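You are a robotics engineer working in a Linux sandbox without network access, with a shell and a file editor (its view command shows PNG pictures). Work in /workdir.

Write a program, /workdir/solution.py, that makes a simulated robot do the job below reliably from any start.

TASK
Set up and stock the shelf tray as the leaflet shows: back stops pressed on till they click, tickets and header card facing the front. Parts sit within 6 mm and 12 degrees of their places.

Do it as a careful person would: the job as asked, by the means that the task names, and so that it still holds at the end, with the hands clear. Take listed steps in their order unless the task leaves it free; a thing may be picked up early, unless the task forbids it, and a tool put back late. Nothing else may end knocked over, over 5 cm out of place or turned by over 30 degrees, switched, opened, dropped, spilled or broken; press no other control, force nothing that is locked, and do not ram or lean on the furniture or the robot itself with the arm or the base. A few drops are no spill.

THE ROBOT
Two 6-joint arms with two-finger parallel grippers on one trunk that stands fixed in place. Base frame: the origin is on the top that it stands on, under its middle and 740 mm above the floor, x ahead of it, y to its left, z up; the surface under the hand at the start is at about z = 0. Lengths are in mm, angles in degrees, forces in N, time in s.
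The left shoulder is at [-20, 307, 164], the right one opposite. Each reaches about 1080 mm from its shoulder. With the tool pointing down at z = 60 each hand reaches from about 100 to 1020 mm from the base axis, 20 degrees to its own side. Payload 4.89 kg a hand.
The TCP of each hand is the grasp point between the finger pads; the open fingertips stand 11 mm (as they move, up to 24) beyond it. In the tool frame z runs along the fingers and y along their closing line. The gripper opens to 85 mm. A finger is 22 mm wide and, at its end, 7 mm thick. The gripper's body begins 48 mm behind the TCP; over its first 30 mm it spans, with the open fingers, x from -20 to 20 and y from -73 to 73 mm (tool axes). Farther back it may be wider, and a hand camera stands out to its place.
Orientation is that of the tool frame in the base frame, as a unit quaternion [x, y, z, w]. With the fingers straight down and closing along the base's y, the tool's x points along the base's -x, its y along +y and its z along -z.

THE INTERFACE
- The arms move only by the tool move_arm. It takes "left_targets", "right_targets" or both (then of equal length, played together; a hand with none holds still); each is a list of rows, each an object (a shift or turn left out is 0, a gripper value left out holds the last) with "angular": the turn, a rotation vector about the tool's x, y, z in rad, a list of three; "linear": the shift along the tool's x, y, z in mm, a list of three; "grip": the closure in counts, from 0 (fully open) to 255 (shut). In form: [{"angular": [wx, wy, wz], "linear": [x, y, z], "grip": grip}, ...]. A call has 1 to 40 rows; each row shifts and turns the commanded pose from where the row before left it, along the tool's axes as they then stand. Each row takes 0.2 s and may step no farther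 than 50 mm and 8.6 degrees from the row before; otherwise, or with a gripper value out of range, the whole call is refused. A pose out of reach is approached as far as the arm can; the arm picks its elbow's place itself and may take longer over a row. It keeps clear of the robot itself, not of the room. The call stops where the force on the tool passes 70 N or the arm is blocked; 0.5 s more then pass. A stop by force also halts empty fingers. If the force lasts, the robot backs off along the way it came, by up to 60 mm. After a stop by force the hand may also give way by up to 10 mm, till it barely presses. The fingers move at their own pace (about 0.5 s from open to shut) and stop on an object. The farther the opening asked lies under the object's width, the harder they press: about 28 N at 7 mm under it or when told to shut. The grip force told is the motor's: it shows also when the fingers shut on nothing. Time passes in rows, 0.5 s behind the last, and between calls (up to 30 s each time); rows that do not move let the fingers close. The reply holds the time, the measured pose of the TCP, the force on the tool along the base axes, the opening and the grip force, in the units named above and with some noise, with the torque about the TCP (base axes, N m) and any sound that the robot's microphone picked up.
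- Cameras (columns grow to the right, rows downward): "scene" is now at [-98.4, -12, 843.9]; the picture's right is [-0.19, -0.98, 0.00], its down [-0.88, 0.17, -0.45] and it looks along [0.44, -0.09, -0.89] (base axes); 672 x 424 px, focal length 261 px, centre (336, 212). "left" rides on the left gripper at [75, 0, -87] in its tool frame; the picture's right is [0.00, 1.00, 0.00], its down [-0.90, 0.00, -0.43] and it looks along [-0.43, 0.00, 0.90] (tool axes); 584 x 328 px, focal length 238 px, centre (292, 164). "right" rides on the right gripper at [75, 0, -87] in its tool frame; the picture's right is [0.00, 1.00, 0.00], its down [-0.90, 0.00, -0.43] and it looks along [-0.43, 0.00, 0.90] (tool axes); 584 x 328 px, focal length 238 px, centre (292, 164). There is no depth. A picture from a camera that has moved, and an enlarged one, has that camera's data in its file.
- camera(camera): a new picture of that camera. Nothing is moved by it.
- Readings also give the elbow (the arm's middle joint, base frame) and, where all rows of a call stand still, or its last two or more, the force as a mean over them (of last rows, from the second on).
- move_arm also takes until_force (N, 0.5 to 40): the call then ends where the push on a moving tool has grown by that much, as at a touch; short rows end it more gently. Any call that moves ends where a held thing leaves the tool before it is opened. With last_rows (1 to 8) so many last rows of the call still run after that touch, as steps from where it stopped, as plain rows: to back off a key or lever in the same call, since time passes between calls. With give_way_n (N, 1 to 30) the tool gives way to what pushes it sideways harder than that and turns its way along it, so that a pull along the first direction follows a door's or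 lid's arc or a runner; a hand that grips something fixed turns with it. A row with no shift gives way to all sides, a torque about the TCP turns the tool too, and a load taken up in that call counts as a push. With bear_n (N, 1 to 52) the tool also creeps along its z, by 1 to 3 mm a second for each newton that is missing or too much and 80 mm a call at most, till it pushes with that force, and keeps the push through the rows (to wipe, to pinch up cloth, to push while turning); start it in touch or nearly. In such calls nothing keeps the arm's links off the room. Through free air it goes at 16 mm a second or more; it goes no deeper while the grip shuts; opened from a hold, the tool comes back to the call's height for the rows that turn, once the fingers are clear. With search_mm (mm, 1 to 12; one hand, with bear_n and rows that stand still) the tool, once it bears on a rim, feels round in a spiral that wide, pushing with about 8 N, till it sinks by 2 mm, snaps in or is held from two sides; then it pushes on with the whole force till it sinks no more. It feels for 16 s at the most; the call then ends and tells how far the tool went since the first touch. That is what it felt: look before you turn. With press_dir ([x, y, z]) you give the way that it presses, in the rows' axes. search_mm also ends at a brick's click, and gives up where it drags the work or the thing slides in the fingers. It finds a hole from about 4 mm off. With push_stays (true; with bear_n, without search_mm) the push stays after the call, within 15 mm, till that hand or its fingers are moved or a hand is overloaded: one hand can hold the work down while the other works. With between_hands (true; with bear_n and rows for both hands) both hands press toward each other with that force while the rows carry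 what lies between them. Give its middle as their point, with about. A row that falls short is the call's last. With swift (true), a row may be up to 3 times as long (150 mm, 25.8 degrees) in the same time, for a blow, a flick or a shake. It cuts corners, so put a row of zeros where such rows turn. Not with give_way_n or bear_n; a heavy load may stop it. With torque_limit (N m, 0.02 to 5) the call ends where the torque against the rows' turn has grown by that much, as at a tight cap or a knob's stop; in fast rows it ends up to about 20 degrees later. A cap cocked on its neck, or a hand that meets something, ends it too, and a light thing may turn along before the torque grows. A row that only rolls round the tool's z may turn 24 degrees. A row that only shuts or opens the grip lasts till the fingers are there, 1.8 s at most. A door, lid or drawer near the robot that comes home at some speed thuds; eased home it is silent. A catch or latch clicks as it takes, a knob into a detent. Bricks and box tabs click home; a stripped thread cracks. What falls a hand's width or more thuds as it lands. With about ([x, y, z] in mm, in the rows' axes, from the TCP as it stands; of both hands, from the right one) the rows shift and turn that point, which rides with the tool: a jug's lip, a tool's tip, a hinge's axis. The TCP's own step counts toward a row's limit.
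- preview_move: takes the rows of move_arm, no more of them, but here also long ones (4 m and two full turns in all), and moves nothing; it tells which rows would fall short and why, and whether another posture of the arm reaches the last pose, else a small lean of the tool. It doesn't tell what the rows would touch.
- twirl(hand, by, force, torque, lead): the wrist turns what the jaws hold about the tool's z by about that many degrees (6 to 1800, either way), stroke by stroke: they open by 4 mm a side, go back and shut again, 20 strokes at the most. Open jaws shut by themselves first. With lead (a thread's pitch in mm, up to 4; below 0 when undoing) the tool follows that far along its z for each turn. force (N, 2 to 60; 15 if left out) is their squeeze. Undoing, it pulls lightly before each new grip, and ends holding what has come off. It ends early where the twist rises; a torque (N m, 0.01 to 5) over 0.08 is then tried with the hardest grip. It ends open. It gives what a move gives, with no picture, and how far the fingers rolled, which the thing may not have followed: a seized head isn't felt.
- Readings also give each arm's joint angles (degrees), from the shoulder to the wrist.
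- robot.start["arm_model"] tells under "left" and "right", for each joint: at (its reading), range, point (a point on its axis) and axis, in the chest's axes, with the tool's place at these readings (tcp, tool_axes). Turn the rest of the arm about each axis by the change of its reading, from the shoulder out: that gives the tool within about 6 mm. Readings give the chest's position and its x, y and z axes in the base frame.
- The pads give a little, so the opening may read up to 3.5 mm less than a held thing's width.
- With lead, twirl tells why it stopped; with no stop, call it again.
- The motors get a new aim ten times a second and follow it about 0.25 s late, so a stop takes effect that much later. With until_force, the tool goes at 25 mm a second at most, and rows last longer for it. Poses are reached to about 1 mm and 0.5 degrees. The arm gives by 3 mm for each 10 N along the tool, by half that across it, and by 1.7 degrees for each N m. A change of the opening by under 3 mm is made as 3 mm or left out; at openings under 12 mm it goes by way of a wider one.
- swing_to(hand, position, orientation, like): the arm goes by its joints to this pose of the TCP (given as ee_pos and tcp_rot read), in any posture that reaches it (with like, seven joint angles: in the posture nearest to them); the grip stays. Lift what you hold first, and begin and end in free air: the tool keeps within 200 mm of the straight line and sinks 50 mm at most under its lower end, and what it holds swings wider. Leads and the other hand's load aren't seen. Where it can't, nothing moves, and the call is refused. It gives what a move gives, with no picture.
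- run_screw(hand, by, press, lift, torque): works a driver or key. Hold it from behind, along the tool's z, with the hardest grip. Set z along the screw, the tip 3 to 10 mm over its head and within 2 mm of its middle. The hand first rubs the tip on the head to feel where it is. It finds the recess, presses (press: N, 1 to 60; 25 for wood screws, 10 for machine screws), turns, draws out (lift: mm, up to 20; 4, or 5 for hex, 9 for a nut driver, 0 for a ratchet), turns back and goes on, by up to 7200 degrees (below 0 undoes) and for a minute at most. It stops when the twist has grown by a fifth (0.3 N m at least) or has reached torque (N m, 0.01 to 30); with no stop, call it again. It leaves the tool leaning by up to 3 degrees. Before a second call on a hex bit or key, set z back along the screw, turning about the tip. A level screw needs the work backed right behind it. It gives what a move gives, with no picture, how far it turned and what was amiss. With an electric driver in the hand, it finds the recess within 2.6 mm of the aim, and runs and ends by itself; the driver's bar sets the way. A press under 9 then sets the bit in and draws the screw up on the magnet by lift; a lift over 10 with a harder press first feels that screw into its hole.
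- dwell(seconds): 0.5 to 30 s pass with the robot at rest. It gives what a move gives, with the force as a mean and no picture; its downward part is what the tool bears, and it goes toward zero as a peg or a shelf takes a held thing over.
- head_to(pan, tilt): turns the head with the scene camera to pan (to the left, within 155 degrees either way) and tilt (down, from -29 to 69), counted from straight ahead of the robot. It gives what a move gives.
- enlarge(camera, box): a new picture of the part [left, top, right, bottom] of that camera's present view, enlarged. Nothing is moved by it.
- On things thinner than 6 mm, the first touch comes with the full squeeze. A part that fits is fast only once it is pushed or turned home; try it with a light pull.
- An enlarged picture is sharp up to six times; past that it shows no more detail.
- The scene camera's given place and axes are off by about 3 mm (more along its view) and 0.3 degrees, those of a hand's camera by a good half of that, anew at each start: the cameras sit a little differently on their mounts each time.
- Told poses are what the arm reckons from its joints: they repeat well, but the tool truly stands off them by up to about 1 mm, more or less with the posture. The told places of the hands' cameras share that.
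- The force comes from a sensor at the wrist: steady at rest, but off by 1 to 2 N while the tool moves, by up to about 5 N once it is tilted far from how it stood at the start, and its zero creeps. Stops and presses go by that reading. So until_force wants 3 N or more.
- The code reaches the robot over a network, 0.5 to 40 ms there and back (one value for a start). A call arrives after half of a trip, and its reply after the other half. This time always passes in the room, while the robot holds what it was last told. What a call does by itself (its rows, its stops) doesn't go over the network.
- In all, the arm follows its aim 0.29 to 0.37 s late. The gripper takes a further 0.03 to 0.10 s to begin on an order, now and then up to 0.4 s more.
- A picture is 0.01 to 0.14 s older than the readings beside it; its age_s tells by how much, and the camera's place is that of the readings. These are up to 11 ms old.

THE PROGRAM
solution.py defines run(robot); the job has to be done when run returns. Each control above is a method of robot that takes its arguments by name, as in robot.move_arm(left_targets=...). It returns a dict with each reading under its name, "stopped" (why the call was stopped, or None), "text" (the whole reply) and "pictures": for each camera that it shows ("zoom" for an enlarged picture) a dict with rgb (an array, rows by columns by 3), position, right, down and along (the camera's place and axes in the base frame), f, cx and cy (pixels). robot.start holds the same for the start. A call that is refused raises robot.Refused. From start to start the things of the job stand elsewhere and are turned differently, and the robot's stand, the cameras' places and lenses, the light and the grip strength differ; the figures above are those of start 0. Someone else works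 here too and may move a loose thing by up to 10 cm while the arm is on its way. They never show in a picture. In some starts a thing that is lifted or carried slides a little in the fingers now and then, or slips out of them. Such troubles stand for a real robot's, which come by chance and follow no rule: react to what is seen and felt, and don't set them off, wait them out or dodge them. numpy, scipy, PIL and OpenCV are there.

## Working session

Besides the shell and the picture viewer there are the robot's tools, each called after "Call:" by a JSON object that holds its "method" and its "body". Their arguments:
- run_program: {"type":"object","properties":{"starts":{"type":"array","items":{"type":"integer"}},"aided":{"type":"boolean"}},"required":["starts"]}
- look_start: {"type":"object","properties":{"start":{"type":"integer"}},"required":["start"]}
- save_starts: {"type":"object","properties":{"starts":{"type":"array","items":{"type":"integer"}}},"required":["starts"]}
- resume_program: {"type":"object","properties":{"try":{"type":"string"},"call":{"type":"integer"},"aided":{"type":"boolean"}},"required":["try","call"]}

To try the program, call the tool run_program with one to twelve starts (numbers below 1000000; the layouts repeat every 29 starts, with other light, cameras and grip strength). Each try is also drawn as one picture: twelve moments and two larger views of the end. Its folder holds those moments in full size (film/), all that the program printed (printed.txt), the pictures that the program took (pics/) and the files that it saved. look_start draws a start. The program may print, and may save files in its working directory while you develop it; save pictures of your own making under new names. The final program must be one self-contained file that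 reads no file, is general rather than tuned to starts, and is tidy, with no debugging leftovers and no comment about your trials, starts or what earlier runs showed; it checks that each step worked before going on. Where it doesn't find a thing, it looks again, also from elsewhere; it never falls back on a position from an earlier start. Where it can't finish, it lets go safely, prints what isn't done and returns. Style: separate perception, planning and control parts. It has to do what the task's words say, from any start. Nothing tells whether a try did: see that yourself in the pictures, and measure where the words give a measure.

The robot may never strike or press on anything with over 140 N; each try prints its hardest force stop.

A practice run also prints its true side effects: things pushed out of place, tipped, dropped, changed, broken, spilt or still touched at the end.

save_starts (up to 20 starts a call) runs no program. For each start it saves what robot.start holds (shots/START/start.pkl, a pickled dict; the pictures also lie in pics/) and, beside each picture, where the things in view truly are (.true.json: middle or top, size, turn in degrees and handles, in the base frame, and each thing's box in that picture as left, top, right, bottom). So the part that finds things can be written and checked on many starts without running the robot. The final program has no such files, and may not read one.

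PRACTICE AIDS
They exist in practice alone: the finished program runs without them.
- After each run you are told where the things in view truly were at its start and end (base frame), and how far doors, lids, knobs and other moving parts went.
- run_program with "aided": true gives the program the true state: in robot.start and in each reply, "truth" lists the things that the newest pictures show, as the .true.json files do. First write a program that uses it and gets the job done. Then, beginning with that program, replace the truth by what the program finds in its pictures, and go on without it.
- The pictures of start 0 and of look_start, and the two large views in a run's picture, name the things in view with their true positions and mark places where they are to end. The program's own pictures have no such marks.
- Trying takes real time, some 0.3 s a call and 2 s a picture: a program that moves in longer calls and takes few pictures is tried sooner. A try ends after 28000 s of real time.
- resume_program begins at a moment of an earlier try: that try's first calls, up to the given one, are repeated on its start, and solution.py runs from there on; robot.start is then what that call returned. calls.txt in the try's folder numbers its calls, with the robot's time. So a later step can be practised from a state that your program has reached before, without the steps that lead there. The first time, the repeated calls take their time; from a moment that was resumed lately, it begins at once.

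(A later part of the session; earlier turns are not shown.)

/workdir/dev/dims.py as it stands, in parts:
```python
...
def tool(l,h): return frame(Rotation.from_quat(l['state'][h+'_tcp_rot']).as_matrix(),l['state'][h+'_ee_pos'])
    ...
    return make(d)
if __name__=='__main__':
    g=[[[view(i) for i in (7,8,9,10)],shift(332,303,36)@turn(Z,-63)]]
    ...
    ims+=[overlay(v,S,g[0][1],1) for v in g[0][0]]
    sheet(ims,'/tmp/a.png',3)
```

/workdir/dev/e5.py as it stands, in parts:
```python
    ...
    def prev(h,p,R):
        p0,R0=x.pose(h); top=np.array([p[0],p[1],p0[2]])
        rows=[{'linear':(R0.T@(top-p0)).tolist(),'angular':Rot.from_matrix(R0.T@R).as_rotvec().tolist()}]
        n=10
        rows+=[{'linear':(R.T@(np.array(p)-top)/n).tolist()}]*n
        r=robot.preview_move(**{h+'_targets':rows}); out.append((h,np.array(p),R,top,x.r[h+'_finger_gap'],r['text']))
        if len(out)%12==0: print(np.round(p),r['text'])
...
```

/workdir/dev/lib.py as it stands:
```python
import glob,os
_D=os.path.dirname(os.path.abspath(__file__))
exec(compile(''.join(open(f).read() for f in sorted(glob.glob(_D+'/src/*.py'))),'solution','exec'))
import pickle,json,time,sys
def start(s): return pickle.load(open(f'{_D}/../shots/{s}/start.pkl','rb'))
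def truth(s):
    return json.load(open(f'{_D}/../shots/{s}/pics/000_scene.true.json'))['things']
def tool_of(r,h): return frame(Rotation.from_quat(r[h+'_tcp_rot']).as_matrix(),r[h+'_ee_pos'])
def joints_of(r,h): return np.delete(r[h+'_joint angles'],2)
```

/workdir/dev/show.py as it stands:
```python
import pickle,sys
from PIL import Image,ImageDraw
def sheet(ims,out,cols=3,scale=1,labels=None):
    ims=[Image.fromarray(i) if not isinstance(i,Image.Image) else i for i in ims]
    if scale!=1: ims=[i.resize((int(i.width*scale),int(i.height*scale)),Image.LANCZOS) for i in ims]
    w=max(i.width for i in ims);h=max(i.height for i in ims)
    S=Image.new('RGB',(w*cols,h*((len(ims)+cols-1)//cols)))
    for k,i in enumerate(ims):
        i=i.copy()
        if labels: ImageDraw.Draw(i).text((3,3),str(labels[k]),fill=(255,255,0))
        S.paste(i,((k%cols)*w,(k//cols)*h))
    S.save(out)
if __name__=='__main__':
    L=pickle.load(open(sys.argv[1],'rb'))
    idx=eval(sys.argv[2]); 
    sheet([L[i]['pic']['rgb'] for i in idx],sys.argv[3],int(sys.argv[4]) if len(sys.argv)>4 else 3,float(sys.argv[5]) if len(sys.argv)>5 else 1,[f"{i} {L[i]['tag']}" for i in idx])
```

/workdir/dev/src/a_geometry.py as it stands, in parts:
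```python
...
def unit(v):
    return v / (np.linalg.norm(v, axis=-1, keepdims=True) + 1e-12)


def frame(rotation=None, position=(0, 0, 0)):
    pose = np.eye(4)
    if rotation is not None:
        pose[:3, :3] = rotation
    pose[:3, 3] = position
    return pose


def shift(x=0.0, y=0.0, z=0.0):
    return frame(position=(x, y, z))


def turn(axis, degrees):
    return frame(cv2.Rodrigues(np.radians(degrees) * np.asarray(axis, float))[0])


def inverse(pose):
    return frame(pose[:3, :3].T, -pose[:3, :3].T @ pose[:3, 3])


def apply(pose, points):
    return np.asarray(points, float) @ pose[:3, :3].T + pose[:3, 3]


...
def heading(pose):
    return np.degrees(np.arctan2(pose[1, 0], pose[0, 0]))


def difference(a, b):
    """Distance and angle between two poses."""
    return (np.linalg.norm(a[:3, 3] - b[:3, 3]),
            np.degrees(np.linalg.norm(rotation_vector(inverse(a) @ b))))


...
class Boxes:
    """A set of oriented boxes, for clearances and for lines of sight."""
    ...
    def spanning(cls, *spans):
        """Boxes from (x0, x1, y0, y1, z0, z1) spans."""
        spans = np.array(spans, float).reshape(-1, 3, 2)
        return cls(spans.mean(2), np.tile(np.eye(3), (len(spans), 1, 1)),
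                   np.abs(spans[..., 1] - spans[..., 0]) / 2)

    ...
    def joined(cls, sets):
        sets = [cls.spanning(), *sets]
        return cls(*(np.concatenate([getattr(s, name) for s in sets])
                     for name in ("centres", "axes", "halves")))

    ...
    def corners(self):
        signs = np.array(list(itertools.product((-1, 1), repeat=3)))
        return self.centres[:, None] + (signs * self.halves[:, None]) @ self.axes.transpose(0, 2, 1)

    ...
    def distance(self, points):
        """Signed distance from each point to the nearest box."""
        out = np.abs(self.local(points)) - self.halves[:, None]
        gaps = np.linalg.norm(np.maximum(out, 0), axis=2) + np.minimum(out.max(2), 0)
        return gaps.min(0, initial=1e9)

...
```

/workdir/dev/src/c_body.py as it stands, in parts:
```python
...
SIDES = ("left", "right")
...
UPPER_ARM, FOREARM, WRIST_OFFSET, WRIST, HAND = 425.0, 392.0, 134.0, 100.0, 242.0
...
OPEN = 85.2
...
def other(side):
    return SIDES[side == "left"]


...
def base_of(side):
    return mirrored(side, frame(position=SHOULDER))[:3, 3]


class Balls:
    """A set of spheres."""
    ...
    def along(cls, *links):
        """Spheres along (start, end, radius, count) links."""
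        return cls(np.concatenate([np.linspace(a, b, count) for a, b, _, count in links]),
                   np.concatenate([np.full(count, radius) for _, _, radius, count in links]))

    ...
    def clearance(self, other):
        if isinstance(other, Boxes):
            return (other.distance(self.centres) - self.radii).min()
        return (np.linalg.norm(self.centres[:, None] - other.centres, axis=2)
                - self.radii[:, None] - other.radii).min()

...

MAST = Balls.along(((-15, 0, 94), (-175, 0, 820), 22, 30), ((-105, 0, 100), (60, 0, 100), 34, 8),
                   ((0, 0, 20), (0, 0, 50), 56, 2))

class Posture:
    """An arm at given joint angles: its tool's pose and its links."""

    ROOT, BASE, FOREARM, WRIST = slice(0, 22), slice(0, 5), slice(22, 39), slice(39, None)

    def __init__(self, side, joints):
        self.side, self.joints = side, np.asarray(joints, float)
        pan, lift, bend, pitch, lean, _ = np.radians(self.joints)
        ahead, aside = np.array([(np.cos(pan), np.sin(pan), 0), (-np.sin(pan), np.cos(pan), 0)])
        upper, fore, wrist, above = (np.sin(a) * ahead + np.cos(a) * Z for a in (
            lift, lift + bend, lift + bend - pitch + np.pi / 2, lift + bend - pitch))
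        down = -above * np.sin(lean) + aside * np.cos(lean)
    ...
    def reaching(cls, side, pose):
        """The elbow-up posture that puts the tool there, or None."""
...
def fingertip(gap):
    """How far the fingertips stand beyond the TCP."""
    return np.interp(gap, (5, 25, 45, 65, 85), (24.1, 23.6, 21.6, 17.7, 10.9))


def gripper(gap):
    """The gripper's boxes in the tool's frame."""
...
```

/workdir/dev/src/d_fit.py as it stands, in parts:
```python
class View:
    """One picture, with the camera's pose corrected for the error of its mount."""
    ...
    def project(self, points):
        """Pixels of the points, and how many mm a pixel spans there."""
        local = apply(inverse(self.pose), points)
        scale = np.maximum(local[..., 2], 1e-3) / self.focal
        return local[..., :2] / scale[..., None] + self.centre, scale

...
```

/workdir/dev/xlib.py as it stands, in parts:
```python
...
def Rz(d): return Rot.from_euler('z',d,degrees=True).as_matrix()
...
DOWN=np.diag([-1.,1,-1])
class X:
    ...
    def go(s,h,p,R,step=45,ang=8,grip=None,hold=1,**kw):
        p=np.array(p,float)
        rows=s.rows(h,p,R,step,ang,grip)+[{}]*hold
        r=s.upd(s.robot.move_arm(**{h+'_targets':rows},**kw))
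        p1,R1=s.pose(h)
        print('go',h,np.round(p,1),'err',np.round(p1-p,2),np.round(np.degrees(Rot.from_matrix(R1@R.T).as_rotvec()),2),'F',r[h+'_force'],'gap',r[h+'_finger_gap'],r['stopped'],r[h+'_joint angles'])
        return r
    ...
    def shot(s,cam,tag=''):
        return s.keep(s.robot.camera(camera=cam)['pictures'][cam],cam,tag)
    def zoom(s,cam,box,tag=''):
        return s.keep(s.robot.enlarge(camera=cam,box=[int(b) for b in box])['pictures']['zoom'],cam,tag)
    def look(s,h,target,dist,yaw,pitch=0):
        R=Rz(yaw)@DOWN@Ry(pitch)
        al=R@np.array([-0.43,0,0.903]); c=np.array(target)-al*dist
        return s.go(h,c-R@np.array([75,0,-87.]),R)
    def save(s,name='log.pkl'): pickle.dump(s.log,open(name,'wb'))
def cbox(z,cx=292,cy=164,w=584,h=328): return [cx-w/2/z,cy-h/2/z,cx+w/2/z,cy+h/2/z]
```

```bash
cd /workdir/dev; cat > t6.py <<'E'
from lib import *
import re
O=pickle.load(open('../runs/010_start22/prev.pkl','rb'))
BR=Boxes.spanning((-105,76,-28,28,85,115))
FOOT=Balls.along(((0,0,10),(0,0,40),54,3))
POLE=Balls.along(((-15, 0, 94), (-175, 0, 820), 20, 30))
rows=[]
for h,p,R,top,gap,t in O:
    m=re.search(r'row (\d+)',t);k=int(m.group(1)) if m else 99
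    why=re.search(r'\(row \d+: ([^;]*)',t).group(1) if m else ''
    def c(i):
        P=Posture.reaching(h,frame(R,top+(p-top)*(i-1)/10))
        if P is None: return None
        H=gripper(gap).at(P.tool)
        return np.round([P.links[P.ROOT].clearance(H),P.links[P.ROOT].clearance(P.links[P.WRIST]),H.clearance(BR,99),FOOT.clearance(H),POLE.clearance(H),P.links.clearance(BR),POLE.clearance(P.links),P.joints[2],np.hypot(*(p-base_of(h))[:2])])
    if k==99: rows.append((h,'ok',c(11),None,''))
    else: rows.append((h,f'bad{k}',c(k),c(k-1) if k>1 else None,why))
for h in SIDES:
    ok=[r for r in rows if r[0]==h and r[1]=='ok' and r[2] is not None]
    key=(lambda r:r[2][2:7].min()) if h=='left' else (lambda r:r[2][:2].min())
    print(h,len(ok))
    for r in sorted(ok,key=key)[:14]: print(r[1],r[2])
    bad=[r for r in rows if r[0]==h and r[1]!='ok' and r[2] is not None]
    for r in sorted(bad,key=key)[::-1][:20]: print(r[1],r[2],r[3],r[4])
E
python3 t6.py
```

```text
left 77
ok [213. 160. -30. -11.  21.  27.  66. 137. 396.]
ok [203. 132. -24.   8.  22.  33.  45. 143. 359.]
ok [184. 124. -24.   7.  43.  39.  76. 144. 348.]
ok [267. 171. -22.   3.  37.  34.  81. 135. 411.]
ok [329. 217. -21.  11.  50.  33.  57. 125. 479.]
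ok [352. 229. -21.  -8.  18.  42.   7. 121. 499.]
ok [191. 124. -16.  10.  18.  38.  39. 144. 348.]
ok [352. 230. -16.  -6.  23.  44.  31. 121. 502.]
ok [247. 155. -15.  -6.  26.  29.  72. 138. 389.]
ok [234. 154. -13.  27.  33.  25.  56. 138. 388.]
ok [317. 201. -12.  24.  60.  47.  94. 128. 454.]
ok [332. 210. -10.  -0.  32.  32.  65. 126. 468.]
ok [156. 105.  -1.  -8.  17.  55.  53. 148. 324.]
ok [256. 161.  -8.  23.  58.  45. 102. 137. 397.]
bad1 [381. 286.  99. 228. 109. 281. 123.  90. 552.] None the arm would meet the other arm
bad1 [390. 286.  99. 229. 141. 280. 130.  88. 566.] None the arm would meet the other arm
bad1 [375. 286.  99. 209. 103. 284. 106.  93. 532.] None the arm would meet the other arm
bad1 [404. 286.  99. 229. 138. 285. 123.  86. 577.] None the arm would meet the other arm
bad1 [357. 286.  99. 234. 143. 278. 132.  89. 559.] None the arm would meet the other arm
bad1 [376. 286.  99. 229. 107. 283. 119.  90. 557.] None the arm would meet the other arm
bad1 [359. 286.  99. 216. 110. 290.  96.  90. 551.] None the arm would meet the other arm
bad1 [393. 286.  99. 219. 112. 294.  93.  87. 573.] None the arm would meet the other arm
bad1 [377. 285.  99. 205.  99. 289.  92.  94. 530.] None the arm would meet the other arm
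bad1 [383. 286.  99. 210.  99. 291.  91.  91. 545.] None the arm would meet the other arm
bad1 [394. 286.  99. 220. 110. 297.  89.  86. 577.] None the arm would meet the other arm
bad1 [397. 286.  99. 209.  89. 293.  83.  92. 543.] None the arm would meet the other arm
bad1 [372. 286.  99. 205.  79. 292.  77.  92. 539.] None the arm would meet the other arm
bad1 [391. 286.  99. 213.  98. 300.  73.  88. 567.] None the arm would meet the other arm
bad1 [406. 286.  99. 222. 106. 303.  73.  86. 581.] None the arm would meet the other arm
bad1 [392. 286.  99. 213.  89. 301.  69.  88. 566.] None the arm would meet the other arm
bad1 [377. 286.  99. 201.  67. 290.  68.  93. 532.] None the arm would meet the other arm
bad1 [349. 285.  99. 208.  45. 290.  67.  94. 529.] None the arm would meet the other arm
bad9 [365. 249.  12.  20.  19.  96.   6. 115. 521.] [365. 254.  21.  36.  22. 118.  11. 113. 521.] the arm would meet the robot's body
bad7 [206. 192.  12.  37.   5. 127.  49. 131. 383.] [214. 204.  38.  62.  10. 153.  54. 128. 383.] the arm would meet the robot's body
right 36
ok [ 59.  28.  87.  75. 111. 134. 150. 159. 229.]
ok [ 55.  29.  99. 276. 317. 176. 174. 159. 229.]
ok [ 47.  31.  99. 471. 504. 275. 155. 159. 232.]
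ok [ 56.  31.  99. 497. 529. 306. 175. 159. 232.]
ok [ 63.  32.  99. 148. 182. 153. 200. 159. 233.]
ok [ 61.  32.  99. 225. 266. 177. 188. 159. 234.]
ok [ 62.  33.  99. 516. 554. 328. 212. 159. 235.]
ok [ 33.  33.  99. 359. 393. 205. 115. 159. 235.]
ok [ 64.  35.  99. 280. 320. 175. 182. 159. 237.]
ok [ 68.  35.  99. 273. 307. 176. 167. 158. 237.]
ok [ 66.  36.  62.  75.  85. 126. 146. 158. 238.]
ok [ 68.  37.  99. 340. 381. 186. 137. 158. 240.]
ok [ 50.  38.  91. 109. 150. 142. 188. 158. 240.]
ok [ 69.  38.  99. 356. 398. 195. 128. 158. 241.]
bad1 [155. 228.  99. 556. 554. 237.  85. 122. 253.] None joint 6 at its end (1 is at the shoulder)
bad1 [147. 227.  99. 226. 110. 254. 157. 123. 249.] None joint 6 at its end (1 is at the shoulder)
bad1 [141. 226.  99. 590. 580. 258.  95. 123. 239.] None joint 6 at its end (1 is at the shoulder)
bad1 [128. 223.  99. 596. 576. 271. 119. 124. 224.] None joint 6 at its end (1 is at the shoulder)
bad1 [118. 223.  99. 579. 563. 307. 186. 124. 223.] None joint 6 at its end (1 is at the shoulder)
bad1 [107. 214.  99. 562. 547. 285. 153. 124. 211.] None joint 6 at its end (1 is at the shoulder)
bad1 [100. 209.  99. 567. 550. 295. 214. 124. 203.] None joint 6 at its end (1 is at the shoulder)
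bad1 [ 79. 192.  99. 484. 467. 189.  12. 125. 175.] None the arm would meet the robot's body
bad1 [ 75. 178.  99. 520. 472. 219. 192. 125. 152.] None the arm would meet the robot's body
bad1 [ 72. 182.  99. 523. 470. 228. 188. 125. 158.] None the arm would meet the robot's body
bad1 [ 69. 183.  99. 510. 490. 218. 156. 125. 160.] None the arm would meet the robot's body
bad1 [ 69. 178.  99. 511. 484. 248. 247. 125. 151.] None the arm would meet the robot's body
bad1 [ 68. 182.  99. 495. 482. 196.  54. 125. 158.] None joint 6 at its end (1 is at the shoulder)
bad11 [ 56.  29.  99. 509. 540. 328. 239. 159. 229.] [ 55.  49.  99. 514. 541. 328. 222. 156. 229.] the arm would meet the robot's body
bad11 [ 29.  30.  99. 436. 469. 260. 143. 159. 230.] [ 29.  50.  99. 441. 472. 248. 111. 156. 230.] the arm would meet the robot's body
bad11 [ 54.  28.  99. 402. 442. 230. 105. 159. 228.] [ 49.  48.  99. 404. 442. 229.  74. 156. 228.] the arm would meet the robot's body
bad11 [ 54.  27.  99. 470. 510. 273. 141. 160. 226.] [ 49.  47.  99. 472. 510. 258. 110. 156. 226.] the arm would meet the robot's body
bad11 [ 26.  29.  99. 444. 479. 270. 148. 159. 230.] [ 26.  50.  99. 449. 481. 257. 116. 156. 230.] the arm would meet the robot's body
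bad11 [ 28.  26.  99. 230. 272. 175. 190. 160. 226.] [ 28.  47.  99. 234. 272. 175. 190. 157. 226.] the arm would meet the robot's body
bad11 [ 43.  24.  99. 259. 302. 176. 182. 160. 223.] [ 43.  45.  99. 263. 302. 176. 190. 157. 223.] the arm would meet the robot's body
```

```bash
cd /workdir/dev; cat > e6.py <<'E'
def run(robot):
    x=X(robot); rng=np.random.default_rng(0); out=[]
    x.go('right',[450,-700,400],Rz(-30)@DOWN)
    x.go('left',[300,100,300],DOWN)
    x.look('left',[20,0,90],300,0,50); x.shot('left','mast'); x.zoom('left',cbox(2.5),'mast')
    x.look('left',[30,0,90],260,30,60); x.shot('left','mast'); x.zoom('left',cbox(2),'mast')
    x.look('left',[30,0,90],260,-50,60); x.shot('left','mast'); x.zoom('left',cbox(2),'mast')
    x.go('left',[300,100,300],DOWN)
    x.go('left',[400,400,400],DOWN)
    x.go('right',[300,-200,300],DOWN)
    x.look('right',[20,0,90],260,-70,70); x.shot('right','mast'); x.zoom('right',cbox(2),'mast')
    x.go('right',[300,-200,300],DOWN)
    x.go('right',[450,-700,400],Rz(-30)@DOWN)
    x.shot('scene','mast')
    robot.head_to(pan=60,tilt=69)
    x.shot('scene','mast')
    x.go('left',[300,100,300],DOWN)
    x.look('left',[20,0,90],300,0,50); x.shot('left','mast')
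    x.look('left',[-100,0,700],500,0,150); x.shot('left','mast')
    x.save()
E
cat xlib.py e6.py > ../solution.py
```

```text
(no output)
```

Call:
{"method": "run_program", "body": {"starts": [22], "aided": true}}

```text
start 22: the program ran to its end; ended at 39 s after 27 calls; force stops 0; side effects: none; picture: runs/011_start22/film.png
truly, at the start (base frame, mm): shelf tray plate middle [328.0, 0.0, 18.0], turned -90.0 degrees; lane divider middle [219.0, 194.0, 36.0], turned 8.0 degrees; lane divider middle [215.0, 228.0, 36.0], turned 8.0 degrees; lane divider middle [210.0, 262.0, 36.0], turned 8.0 degrees; lane divider middle [205.0, 295.0, 36.0], turned 8.0 degrees; front fence middle [472.0, -1.0, 26.0], turned -93.0 degrees; header card middle [452.0, -274.0, 73.0], turned -91.0 degrees; mini liner carton middle [323.0, -209.0, 44.0], turned 52.0 degrees; cotton swab carton middle [306.0, -459.0, 44.0], turned -46.0 degrees; green price ticket middle [188.0, -135.0, 24.0], turned -92.0 degrees; fabric plaster carton middle [556.0, -229.0, 44.0], turned 152.0 degrees; red price ticket middle [186.0, -210.0, 24.0], turned -92.0 degrees; back stop middle [332.0, 303.0, 36.0], turned -63.0 degrees; back stop middle [388.0, 415.0, 8.0], turned 28.0 degrees; back stop middle [555.0, 369.0, 8.0], turned -117.0 degrees; shelf tray leaflet middle [627.0, 79.0, 133.0], turned -88.0 degrees
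truly, at the end (base frame, mm): shelf tray plate middle [328.0, 0.0, 18.0], turned -90.0 degrees; lane divider middle [219.0, 194.0, 36.0], turned 8.0 degrees; lane divider middle [215.0, 228.0, 36.0], turned 8.0 degrees; lane divider middle [210.0, 262.0, 36.0], turned 8.0 degrees; front fence middle [472.0, -1.0, 26.0], turned -93.0 degrees; header card middle [452.0, -274.0, 73.0], turned -91.0 degrees; mini liner carton middle [323.0, -209.0, 44.0], turned 52.0 degrees; purple price ticket middle [183.0, -285.0, 24.0], turned -92.0 degrees; green price ticket middle [188.0, -135.0, 24.0], turned -92.0 degrees; fabric plaster carton middle [556.0, -229.0, 44.0], turned 152.0 degrees; red price ticket middle [186.0, -210.0, 24.0], turned -92.0 degrees; back stop middle [388.0, 415.0, 8.0], turned 28.0 degrees
go right [ 450. -700.  400.] err [-0.1 -0.2  0.3] [ 0.14  0.08 -0.27] F [-1.2, -0.2, -0.2] gap 85.2 None [-51.9, -3.5, 0.0, 85.6, 81.8, 90.0, -21.6]
go left [300. 100. 300.] err [-0.3  0.   0. ] [ 0.   -0.11  0.  ] F [0.5, 0.4, -0.2] gap 85.2 None [33.6, -15.6, 0.0, 110.2, 94.7, 90.0, 33.7]
go left [126.2   0.  249.6] err [ 0.13 -0.3   0.52] [ 0.  -0.1  0. ] F [-1.5, 2.4, -3.9] gap 85.2 None [43.3, 2.9, 0.0, 104.5, 66.5, 58.4, 31.2]
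go left [124.9  54.8 195.8] err [-0.5  -0.29 -0.76] [-0.1   0.11  0.02] F [-2.2, 3.7, -2.3] gap 85.2 None [24.7, -10.6, 0.0, 130.4, 74.6, 45.0, 35.1]
go left [100.4 -83.9 195.8] err [-0.54  0.84  0.24] [ 0.19 -0.11  0.  ] F [-0.4, 0.3, -6.3] gap 85.2 None [64.0, 35.4, 0.0, 70.7, 46.6, 78.0, 7.3]
go left [300. 100. 300.] err [ 1.5 -0.2 -1.6] [-0.34  0.11  0.  ] F [-0.8, 0.3, -0.5] gap 85.2 None [33.3, -15.4, 0.0, 110.3, 94.9, 89.7, 33.2]
go left [400. 400. 400.] err [-0.1 -0.8  1. ] [ 0.23  0.   -0.23] F [-0.4, 0.3, -0.5] gap 85.2 None [-19.6, -23.4, 0.0, 100.3, 77.0, 90.2, -19.7]
go right [ 300. -200.  300.] err [-2.7 -0.9 -1.6] [-0.23 -0.23  0.34] F [-0.7, -0.8, -0.7] gap 85.2 None [18.4, -27.8, 0.0, 117.8, 90.1, 90.2, 18.0]
go right [  63.2 -118.7  175.1] err [ 70.31 -23.73  37.98] [-12.52 -17.92  18.02] F [2.1, -0.6, -1.1] gap 85.2 None [-5.2, -46.6, 0.0, 141.1, 57.7, 51.9, 27.4]
go right [ 300. -200.  300.] err [-0.7  0.1  0.1] [ 0.11 -0.34  0.11] F [-0.5, -0.3, -0.5] gap 85.2 None [18.2, -27.6, 0.0, 117.4, 90.1, 90.0, 18.1]
go right [ 450. -700.  400.] err [ 0.8 -0.3 -0.5] [-0.02  0.36 -0.13] F [-0.4, -0.3, -0.9] gap 85.2 None [-51.7, -3.4, 0.0, 85.5, 82.0, 90.3, -21.6]
go left [300. 100. 300.] err [-0.7  0.5  0.5] [-0.11  0.   -0.11] F [0.2, 0.6, -0.1] gap 85.2 None [33.5, -15.7, 0.0, 110.2, 94.5, 89.9, 33.4]
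go left [126.2   0.  249.6] err [ 0.93 -0.3  -0.28] [-0.01  0.05  0.26] F [-1.0, 2.4, -3.1] gap 85.2 None [43.1, 2.9, 0.0, 104.6, 66.6, 58.3, 31.2]
go left [203.5   0.  454.3] err [ 0.01 -0.7   0.17] [ 0.14  0.09 -0.08] F [-1.1, 4.4, -12.8] gap 85.2 None [42.2, 35.9, 0.0, 89.1, -32.0, 70.4, -38.1]
```

```bash
cd /workdir/dev; cat > t7.py <<'E'
from lib import *
from show import sheet
L=pickle.load(open('../runs/011_start22/log.pkl','rb'))
ERR={'left':np.array([.1,-.87,-3.05,-.04,-.26,.07])}
def draw(v,B,col=(255,0,0)):
    im=np.ascontiguousarray(np.clip((v.rgb/255)**0.6*255,0,255).astype(np.uint8))
    for c in B.corners():
        p,s=v.project(c)
        for i in range(8):
            for k in (1,2,4):
                if not i&k and s[i]>0.01 and s[i|k]>0.01: cv2.line(im,tuple(p[i].astype(int)),tuple(p[i|k].astype(int)),col,1)
    return im
B=Boxes.spanning((-105,76,-28,28,85,115))
ims=[draw(View(l['pic'],ERR.get(l['cam'],np.zeros(6))),B) for l in L]
sheet(ims,'/tmp/a.png',3,1,list(range(len(ims))))
E
python3 t7.py
```

```text
(no output)
```

View /tmp/a.png

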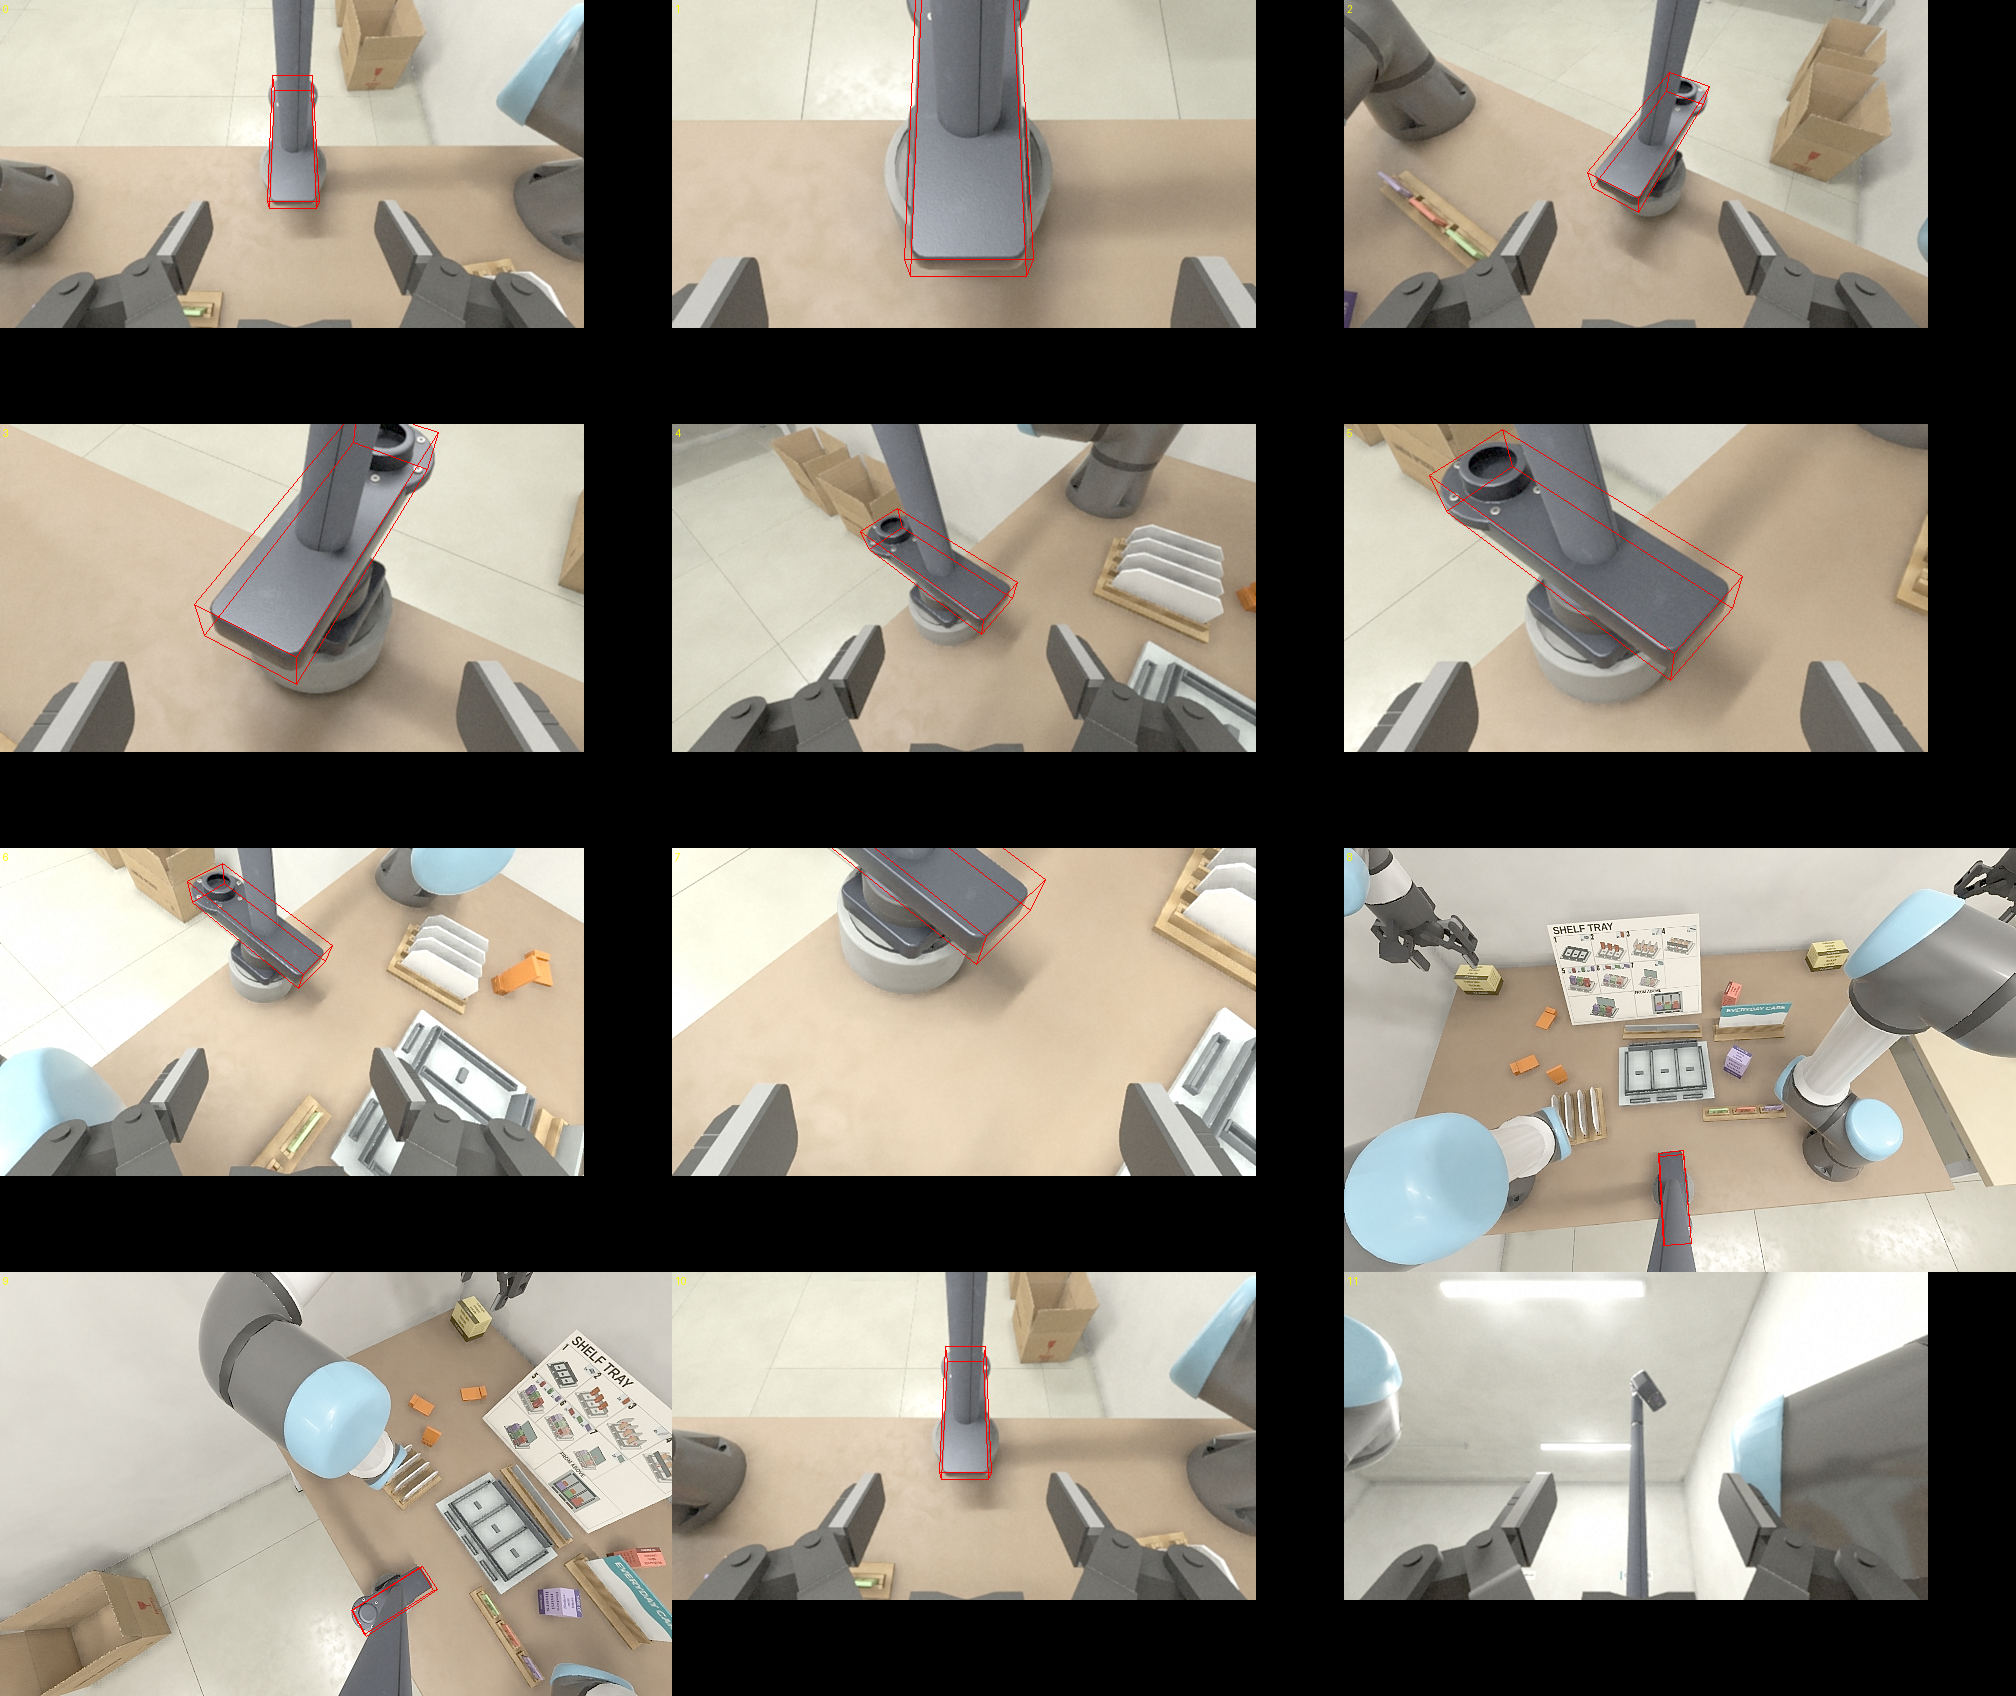

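```bash
cd /workdir/dev; python3 - <<'E'
import re
s=open('src/c_body.py').read()
a=s.index('MAST = Balls.along');b=s.index('class Posture')
s=s[:a]+'''MAST = Balls.along(((-15, 0, 94), (-175, 0, 820), 20, 30))
MAST_FOOT = Boxes.spanning((-105, 73, -25, 25, 88, 109), (-48, 48, -48, 48, 0, 60), (-35, 35, -35, 35, 60, 88))


'''+s[b:]
s=s.replace("ROOT, BASE, FOREARM, WRIST = slice(0, 22), slice(0, 5), slice(22, 39), slice(39, None)","ROOT, MOVING, FOREARM, WRIST = slice(0, 22), slice(5, None), slice(26, 36), slice(39, None)")
open('src/c_body.py','w').write(s)
E
cat > src/b_world.py <<'E'


@dataclass(eq=False)
class Holder:
    """One slot of a wooden holder; its frame lies on the table under the slot's middle."""
    kind: Kind
    pose: np.ndarray

    @property
    def boxes(self):
        half, rim = self.kind.shape.size[0] / 2, 40 if self.kind is HEADER else 20
        return Boxes.spanning((-half - 12, half + 12, -24, 24, 0, HOLDER_FLOOR),
                              (-half - 3.5, half + 3.5, -5.5, 5.5, HOLDER_FLOOR, rim)).at(self.pose)

    def seat(self, kind):
        return self.pose @ shift(z=HOLDER_FLOOR + kind.height / 2)


@dataclass(eq=False)
class Part:
    kind: Kind
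    colour: str
    pose: np.ndarray
    holder: Holder = None
    place: int = None       # which of its kind's places on the plate it fills

    @property
    def name(self):
        return f"{self.colour} {self.kind.name}"

    @property
    def boxes(self):
        return self.kind.shape.boxes.at(self.pose)

    @property
    def upright(self):
        return self.pose[2, 2] > 0.9


@dataclass
class World:
    """What is known about the things on the table."""
    plate: np.ndarray = None
    parts: list = field(default_factory=list)
    holders: list = field(default_factory=list)
    fixtures: list = field(default_factory=lambda: [MAST_FOOT])

    def obstacles(self, without=None):
        """Everything but one part; the table itself is left out."""
        plate = [] if self.plate is None else [PLATE.boxes.at(self.plate)]
        return Boxes.joined(plate + self.fixtures + [holder.boxes for holder in self.holders]
                            + [part.boxes for part in self.parts if part is not without])

    def placed(self, kind, index):
        return next((part for part in self.parts if part.kind is kind and part.place == index), None)
E
cat > src/f_plan.py <<'E'


# =====================================================================================
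# PLANNING
# =====================================================================================

TABLE = Boxes.spanning((-2000, 2000, -2000, 2000, -100, 0))
TRAVEL_MARGIN = 18.0        # between the hand with its load and the room, on the way
GRASP_MARGIN = 1.2          # between the fingers and the neighbours of what they take


@dataclass(eq=False)
class Grasp:
    tool: np.ndarray        # in the part's frame
    width: float
    cost: float
    final: bool = True      # fit for putting the part into the tray

    @property
    def opening(self):
        return self.width + (12 if self.width < 20 else 14)

    @property
    def release(self):
        return max(self.width + 6, 14)


def pinch(spot, closing, approach, width, cost, final=True):
    """Both grasps whose fingertips end at the spot, coming along the approach."""
    tools = [frame(np.column_stack([np.cross(axis, approach), axis, approach]), spot) for axis in (closing, -closing)]
    return [Grasp(tool @ shift(z=-fingertip(width)), width, cost, final) for tool in tools]


def upright_grasps(kind):
    """Grasps from above: (closing axis, depth, offsets along the part, leans, cost, final)."""
    styles = {STOP.name: [(Y, 28, (0,), (0, 15), 0, True), (X, 28, (0,), (0, 20), 6, False)],
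              DIVIDER.name: [(Y, 22, (-22, 22), (0, 15, 30), 0, True)],
              FENCE.name: [(Y, 18, (0,), (0, 15), 0, True), (Y, 18, (-LANE, LANE), (0,), 4, True)],
              CARTON.name: [(Y, 13.5, (0,), (0,), 0, True), (Y, 24, (0,), (0, 20), 1, False),
                            (X, 24, (0,), (0, 20), 2, False)],
              TICKET.name: [(X, 16, (0,), (0, 10, 20), 0, True)],
              HEADER.name: [(Y, 28, (0,), (0, 15, 30), 0, True)]}[kind.name]
    grasps = []
    for closing, depth, offsets, leans, cost, final in styles:
        width = 8.0 if kind is STOP and closing is Y else kind.shape.size @ closing
        for offset, lean in itertools.product(offsets, {s * a for a in leans for s in (-1, 1)}):
            approach = apply(turn(closing, lean), -Z)
            deepest = depth - 11 * abs(np.sin(np.radians(lean))) / 2
            spot = np.array([offset, 0, kind.height / 2 - deepest + 8]) + 8 * approach
            grasps += pinch(spot, closing, approach, width, cost + abs(lean) / 8, final)
    return grasps


def lying_grasps(part):
    """Leaning grasps on a lying part, such that the hand is above it too once it stands."""
    up = part.pose[2, :3]
    closing = X if abs(up[0]) < 0.5 else Y
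    along = unit(Z - up * up[2])
    top = apply(part.pose, part.kind.shape.corners)[:, 2].max()
    grasps = []
    for lean in (40, 50, 60):
        sine, cosine = np.sin(np.radians(lean)), np.cos(np.radians(lean))
        height = max(2.2 + 11 * sine, top - 20)
        spot = (-8 if part.kind is STOP else 0) * Z + up * (height - part.pose[2, 3])
        grasps += pinch(spot, closing, -cosine * up - sine * along, part.kind.shape.size @ closing,
                        abs(lean - 50) / 10, False)
    return grasps


@dataclass
class Carry:
    side: str
    part: Part
    grasp: Grasp
    goal: np.ndarray
    cost: float
    place: int = None
    holder: Holder = None


class Planner:
    """Chooses hands, grasps and ways. An arm that doesn't work waits in its rest posture."""

    def __init__(self, world):
        self.world = world
        self.random = np.random.default_rng(0)
        self.rests = {}

    def choose_rests(self):
        obstacles = Boxes.joined([TABLE, self.world.obstacles()])
        for side in SIDES:
            postures = [Posture(side, (pan, -8, 78, 70, 90, 0)) for pan in range(-55, 11, 5)]
            self.rests[side] = next((p for p in postures if self.slack(p, gripper(OPEN), obstacles, 40, None) > 25),
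                                    postures[-1])

    def slack(self, posture, hand, obstacles, margin, neighbour):
        """By how much a posture keeps all its margins; below zero it doesn't."""
        if posture is None:
            return -99.0
        links, hand = posture.links, hand.at(posture.tool)
        root, moving = links[posture.ROOT], links[posture.MOVING]
        slacks = [hand.clearance(obstacles, margin + 30) - margin, moving.clearance(obstacles) - 8,
                  root.clearance(links[posture.WRIST]) - 30, root.clearance(hand) - 15,
                  links[posture.FOREARM].clearance(hand) - 15, MAST.clearance(hand) - 18, MAST.clearance(links) - 12]
        if neighbour is not None:
            slacks += [neighbour.links.clearance(links) - 30, neighbour.links.clearance(hand) - 30,
                       links.clearance(gripper(OPEN).at(neighbour.tool)) - 30,
                       hand.clearance(gripper(OPEN).at(neighbour.tool)) - 30]
        return min(slacks)

    def free(self, side, tool, hand, without=None, margin=TRAVEL_MARGIN):
        """The posture at that pose if it keeps its margins, else None."""
        posture = Posture.reaching(side, tool)
        obstacles = Boxes.joined([TABLE, self.world.obstacles(without)])
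        return posture if self.slack(posture, hand, obstacles, margin, self.rests[other(side)]) >= 0 else None

    def shaft_cost(self, side, tool, gaps, obstacles):
        """The cost of coming straight down to a pose with the fingers at these gaps, or None."""
        postures = [Posture.reaching(side, shift(z=up) @ tool) for up in (0, 20, 45, 75, 110)]
        if None in postures:
            return None
        least = 99.0
        for posture, gap in [(postures[0], gaps[1])] + [(posture, gaps[0]) for posture in postures]:
            least = min(least, self.slack(posture, gripper(gap), obstacles, GRASP_MARGIN, self.rests[other(side)]))
            if least < 0:
                return None
        reach = np.linalg.norm(tool[:2, 3] - base_of(side)[:2])
        return 6 / (1 + least) + max(0, reach - 750) / 80 + (postures[0].joints[5] / 170) ** 4

    def carries(self, part, goals, final, sides=SIDES):
        """All ways to take the part to one of the goals, given as (pose, place, holder)."""
        obstacles = Boxes.joined([TABLE, self.world.obstacles(part)])
        grasps = upright_grasps(part.kind) if part.upright else lying_grasps(part)
        flips = (0,) if part.kind.has_front and final else (0, 180)
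        for side, grasp in itertools.product(sides, sorted(grasps, key=lambda grasp: grasp.cost)):
            if final and not grasp.final:
                continue
            pick = self.shaft_cost(side, part.pose @ grasp.tool, (grasp.opening, grasp.width), obstacles)
            if pick is None:
                continue
            for (pose, place, holder), flip in itertools.product(goals, flips):
                goal = pose @ turn(Z, flip)
                put = self.shaft_cost(side, goal @ grasp.tool, (grasp.release, grasp.width), obstacles)
                if put is not None:
                    swing = difference(part.pose, goal)[1] / 180
                    yield Carry(side, part, grasp, goal, grasp.cost + pick + put + swing, place, holder)

    def best_carry(self, part, goals, final):
        return min(self.carries(part, goals, final), key=lambda carry: carry.cost, default=None)

    def way_stations(self, part):
        """Where a part can be set down upright to be taken anew, as (pose, holder)."""
        kind, world = part.kind, self.world
        if kind not in (STOP, CARTON):
            taken = [other.holder for other in world.parts]
            return [(holder.seat(kind), holder) for holder in world.holders if holder not in taken
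                    and holder.kind.shape.size[0] >= kind.shape.size[0] and (holder.kind is not HEADER or kind is HEADER)]
        spots = np.array([(x, y, 10.0) for x in range(120, 600, 30) for y in range(-450, 451, 30)])
        room = np.minimum(world.obstacles(part).distance(spots), 110)
        away = np.min([np.linalg.norm(spots - base_of(side), axis=1) for side in SIDES], 0)
        worth = room - 0.15 * np.linalg.norm(spots - part.pose[:3, 3], axis=1) + 0.5 * np.minimum(away, 380)
        chosen = []
        for i in np.argsort(-worth):
            if room[i] > 45 and all(np.linalg.norm(spots[i] - spot) > 80 for spot in chosen):
                chosen.append(spots[i])
        return [(shift(*spot[:2], kind.height / 2) @ turn(Z, heading(part.pose) + degrees), None)
                for spot in chosen[:12] for degrees in (0, 60, 120)]

    def plan(self, part, index):
        """The next carry that brings the part to its place, directly or by a way station."""
        goal = [(self.world.plate @ part.kind.seat(index), index, None)]
        direct = self.best_carry(part, goal, True)
        if direct is not None:
            return direct
        options, lying = [], part.pose
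        for pose, holder in self.way_stations(part):
            first = self.best_carry(part, [(pose, None, holder)], False)
            if first is not None:
                part.pose = first.goal
                second = self.best_carry(part, goal, True)
                part.pose = lying
                if second is not None:
                    options.append((first.cost + second.cost, first))
            if len(options) >= 3:
                break
        return min(options, key=lambda option: option[0])[1] if options else None

    def route(self, start, goal, hand, neighbour, without=None):
        """Legs of tool poses from one posture to another, or None."""
        obstacles = Boxes.joined([TABLE, self.world.obstacles(without)])

        def slack(posture):
            return self.slack(posture, hand, obstacles, TRAVEL_MARGIN, neighbour)

        def swing(a, b):
            count = int(np.ceil(np.abs(a.joints - b.joints) @ (1, 1, 0.7, 0.4, 0.4, 0.25) / 2)) + 1
            return [Posture(a.side, q) for q in np.linspace(a.joints, b.joints, count + 1)]

        def clear(postures):
            return all(slack(postures[i]) >= 0 for i in self.random.permutation(len(postures)))

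        def rises(end):
            """Straight ways up from an end that come out into the open."""
            way, least = [end], min(slack(end), 0) - 3
            while way[-1].tool[2, 3] < 520 and slack(way[-1]) >= least:
                if slack(way[-1]) >= 0:
                    yield list(way)
                way.append(Posture.reaching(end.side, shift(z=20) @ way[-1].tool))
                if way[-1] is None:
                    return

        def legs(*ways):
            return [[posture.tool for posture in way] for way in ways if len(way) > 1]

        ups, downs = list(rises(start)), list(rises(goal))
        if not ups or not downs:
            return None
        pairs = []
        for height in range(40, 541, 25):
            pair = tuple(min(ways, key=lambda way: abs(way[-1].tool[2, 3] - height)) for ways in (ups, downs))
            if not pairs or pair[0] is not pairs[-1][0] or pair[1] is not pairs[-1][1]:
                pairs.append(pair)
        for up, down in pairs:
            across = swing(up[-1], down[-1])
            if clear(across):
                return legs(up, across, down[::-1])
        for _ in range(400):
            up, down = pairs[self.random.integers(len(pairs))]
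            joints = up[-1].joints + (down[-1].joints - up[-1].joints) * self.random.uniform(-0.1, 1.1, 6)
            joints[:3] += self.random.normal(0, 18, 3)
            joints[3:5] = joints[1] + joints[2], 90
            via = Posture.reaching(start.side, Posture(start.side, joints).tool)
            if slack(via) >= 0 and clear(swing(up[-1], via)) and clear(swing(via, down[-1])):
                return legs(up, swing(up[-1], via), swing(via, down[-1]), down[::-1])
        return None
E
cat > feas.py <<'E'
from lib import *
NAMES={'back stop':(STOP,'orange'),'lane divider':(DIVIDER,'white'),'front fence':(FENCE,'grey'),'mini liner carton':(CARTON,'purple'),'cotton swab carton':(CARTON,'green'),'fabric plaster carton':(CARTON,'red'),'header card':(HEADER,'teal'),**{c+' price ticket':(TICKET,c) for c in COLOURS}}
def true_pose(t):
    T=shift(*t['centre'])@turn(Z,t['yaw'])
    return T@turn(X,t['tilt'])
def world_of(things):
    w=World()
    for t in things:
        T=true_pose(t)
        if t['name']=='shelf tray plate': w.plate=T@shift(z=-18)
        elif t['name']=='shelf tray leaflet':
            w.fixtures.append(Boxes.spanning((-210,210,-3,3,-164,164)).at(T@turn(X,-36)))
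        elif t['name'] in NAMES:
            k,c=NAMES[t['name']];p=Part(k,c,T);w.parts.append(p)
            if k not in (STOP,CARTON):
                p.holder=Holder(k,shift(*T[:2,3])@turn(Z,t['yaw']));w.holders.append(p.holder);p.pose=p.holder.seat(k)
    return w
if __name__=='__main__':
  for s in eval(sys.argv[1]):
    w=world_of(truth(s));P=Planner(w);P.choose_rests();out=[];t0=time.time()
    for kind in STEPS:
        for i in range(len(kind.places)):
            c=[p for p in w.parts if p.kind is kind and p.place is None and (kind not in (CARTON,TICKET) or p.colour==COLOURS[i])]
            if not c: out.append('-');continue
            p=c[0];txt=''
            for n in range(3):
                cy=P.plan(p,i)
                if cy is None: txt+=f'FAIL({p.name} {i})';p.pose=w.plate@kind.seat(i);p.place=i;p.holder=None;break
                a=Posture.reaching(cy.side,shift(z=40)@p.pose@cy.grasp.tool);b=Posture.reaching(cy.side,shift(z=40)@cy.goal@cy.grasp.tool)
                hand=Boxes.joined([gripper(cy.grasp.width),kind.shape.boxes.at(inverse(cy.grasp.tool))])
                r=P.route(a,b,hand,P.rests[other(cy.side)],p)
                txt+=f"{cy.side[0]}{cy.cost:.0f}"+('!' if r is None else '+' if len(r)>3 else '')
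                p.pose,p.place,p.holder=cy.goal,cy.place,cy.holder
                if p.place is not None: break
            out.append(txt)
    print(s,' '.join(out),f'{time.time()-t0:.0f}s',flush=True)
E
(python3 feas.py 'range(0,29,2)' > /tmp/f0 & python3 feas.py 'range(1,29,2)' > /tmp/f1; wait); sort -n /tmp/f0 /tmp/f1
```

```text
0 r2 r2 l4r1 r2 r2 r2 r1 FAIL(grey fence 0) r3 r5! FAIL(red carton 2) FAIL(purple ticket 0) FAIL(green ticket 1) FAIL(red ticket 2) l8+ 36s
1 FAIL(orange back stop 0) l3l1 l3l1 l3 l3 l3 l4 l3 r3 l3 r3 r5l3 r4 r5l3 r2 17s
2 l2 l1 l1 l2 l2 l2 l1 l2 - r4 r3 - r5r3 - r1 13s
3 FAIL(orange back stop 0) l1 l1 r2 r2 r2 r1 l2 FAIL(purple carton 0) r4 r6r3 r5r3 l4 l5 r1 14s
4 l2 l4l1 - l2 l2 l2 l1 r2 r5r3 r3 r1 l3 l3 r3 r1 11s
5 l2 l3l1 - l3 l4 l9 l7! l3 r3 r3 r1 FAIL(purple ticket 0) l3 r4 r2 9s
6 l1 l1 l3l1 l3 l3 l9 l5 r2 r3r3 r4 r4 l4 r4 r4 r2 11s
7 l2 l2 l2 r2 r2 r3 r2 r2 r3 - r3 r7r4 - - r2 11s
8 FAIL(orange back stop 0) l1 l1 l7 l2 l2 l1 l2 l3 l3 l3 r3 r3 r3 l1 9s
9 l4 l1 l4l2 l2 l2 l2 l1 l2 r3 r3 l3 - - - r1 11s
10 FAIL(orange back stop 0) l3l1 l3l1 l3 l3 l8 FAIL(white divider 3) l3 r3 l3 r3 - r3 r5r3 r2 14s
11 l4 l1 FAIL(orange back stop 2) l3 l3 l3 l2 r3 r3 l3 r7r3 r3 l3 l3 r2 12s
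12 r2 l1r2 l1 r2 r2 r2 r1 r2 r3 r3 r5r3 r3 - r4 r2 13s
13 l4l1 l1 FAIL(orange back stop 2) l2 l2 l2 l1 l2 l3 r3 l3 l3 l3 r3 l1 10s
14 - - - l2 l2 l2 l1 r2 l1 l3 r3r1 r3l2 l2 r2 l1 10s
15 r1 l3 l4l1 l3 l3 l3 l2 r3 r3 r3 r3 - r3 - r2 10s
16 FAIL(orange back stop 0) l3 l1 l2 l2 l2 l1 r2 r3 r3 l3 - r2 r5r3 r1 12s
17 FAIL(orange back stop 0) l11l1 l1 l2 l2 l2 l1 r2 - r3 r3 r8 r4 r4 r2 9s
18 l4r1 l2 l1 l2 l2 l2 l1 l2 l3 r3 l3 - r3 r5r3 r1 12s
19 l4 l1 l3l1 l3 l3 l2 l1 l2 l3 r3 r1l3 r4 r4 r4 l2 11s
20 l3l1 - - l3 l3 l3 l2 l3 r3 r1 r1 r3 r3 r3 l2 10s
21 FAIL(orange back stop 0) l1 l1 l2 l2 l2 l1 l2 l3 r4 l3 l3 l3 r3 l1 9s
22 l1 l3l1 l3l1 l2 l2 l2 l3 r2 r3 r3 r4 - r2 r2 r1 9s
23 l4l1 l4l1 - l2 l2 l2 l2 l3 r4 r3 r1 r3l3 l3 l5l3 r2 13s
24 l1 l1 - r2 l3 l3 l2 r3 l3 r3 r2 r5l3 l3 r4 r2 10s
25 l3 l1 FAIL(orange back stop 2) l2 r2 r2 r1 l2 r3 r3 r3 - - - r1 9s
26 l2 FAIL(orange back stop 1) - l2 l2 l2 l4 l2 r3 l3 FAIL(red carton 2) r4 l3 FAIL(red ticket 2) r2 10s
27 l11l1 l1 l1 l2 l2 l2 l1 r2 r3 r3 r3 - r3 - r2 8s
28 FAIL(orange back stop 0) l2 l4l1 r7 r2 r2 l2 l3 - r3 r3 r7l4 r3 r3 r2 8s
```

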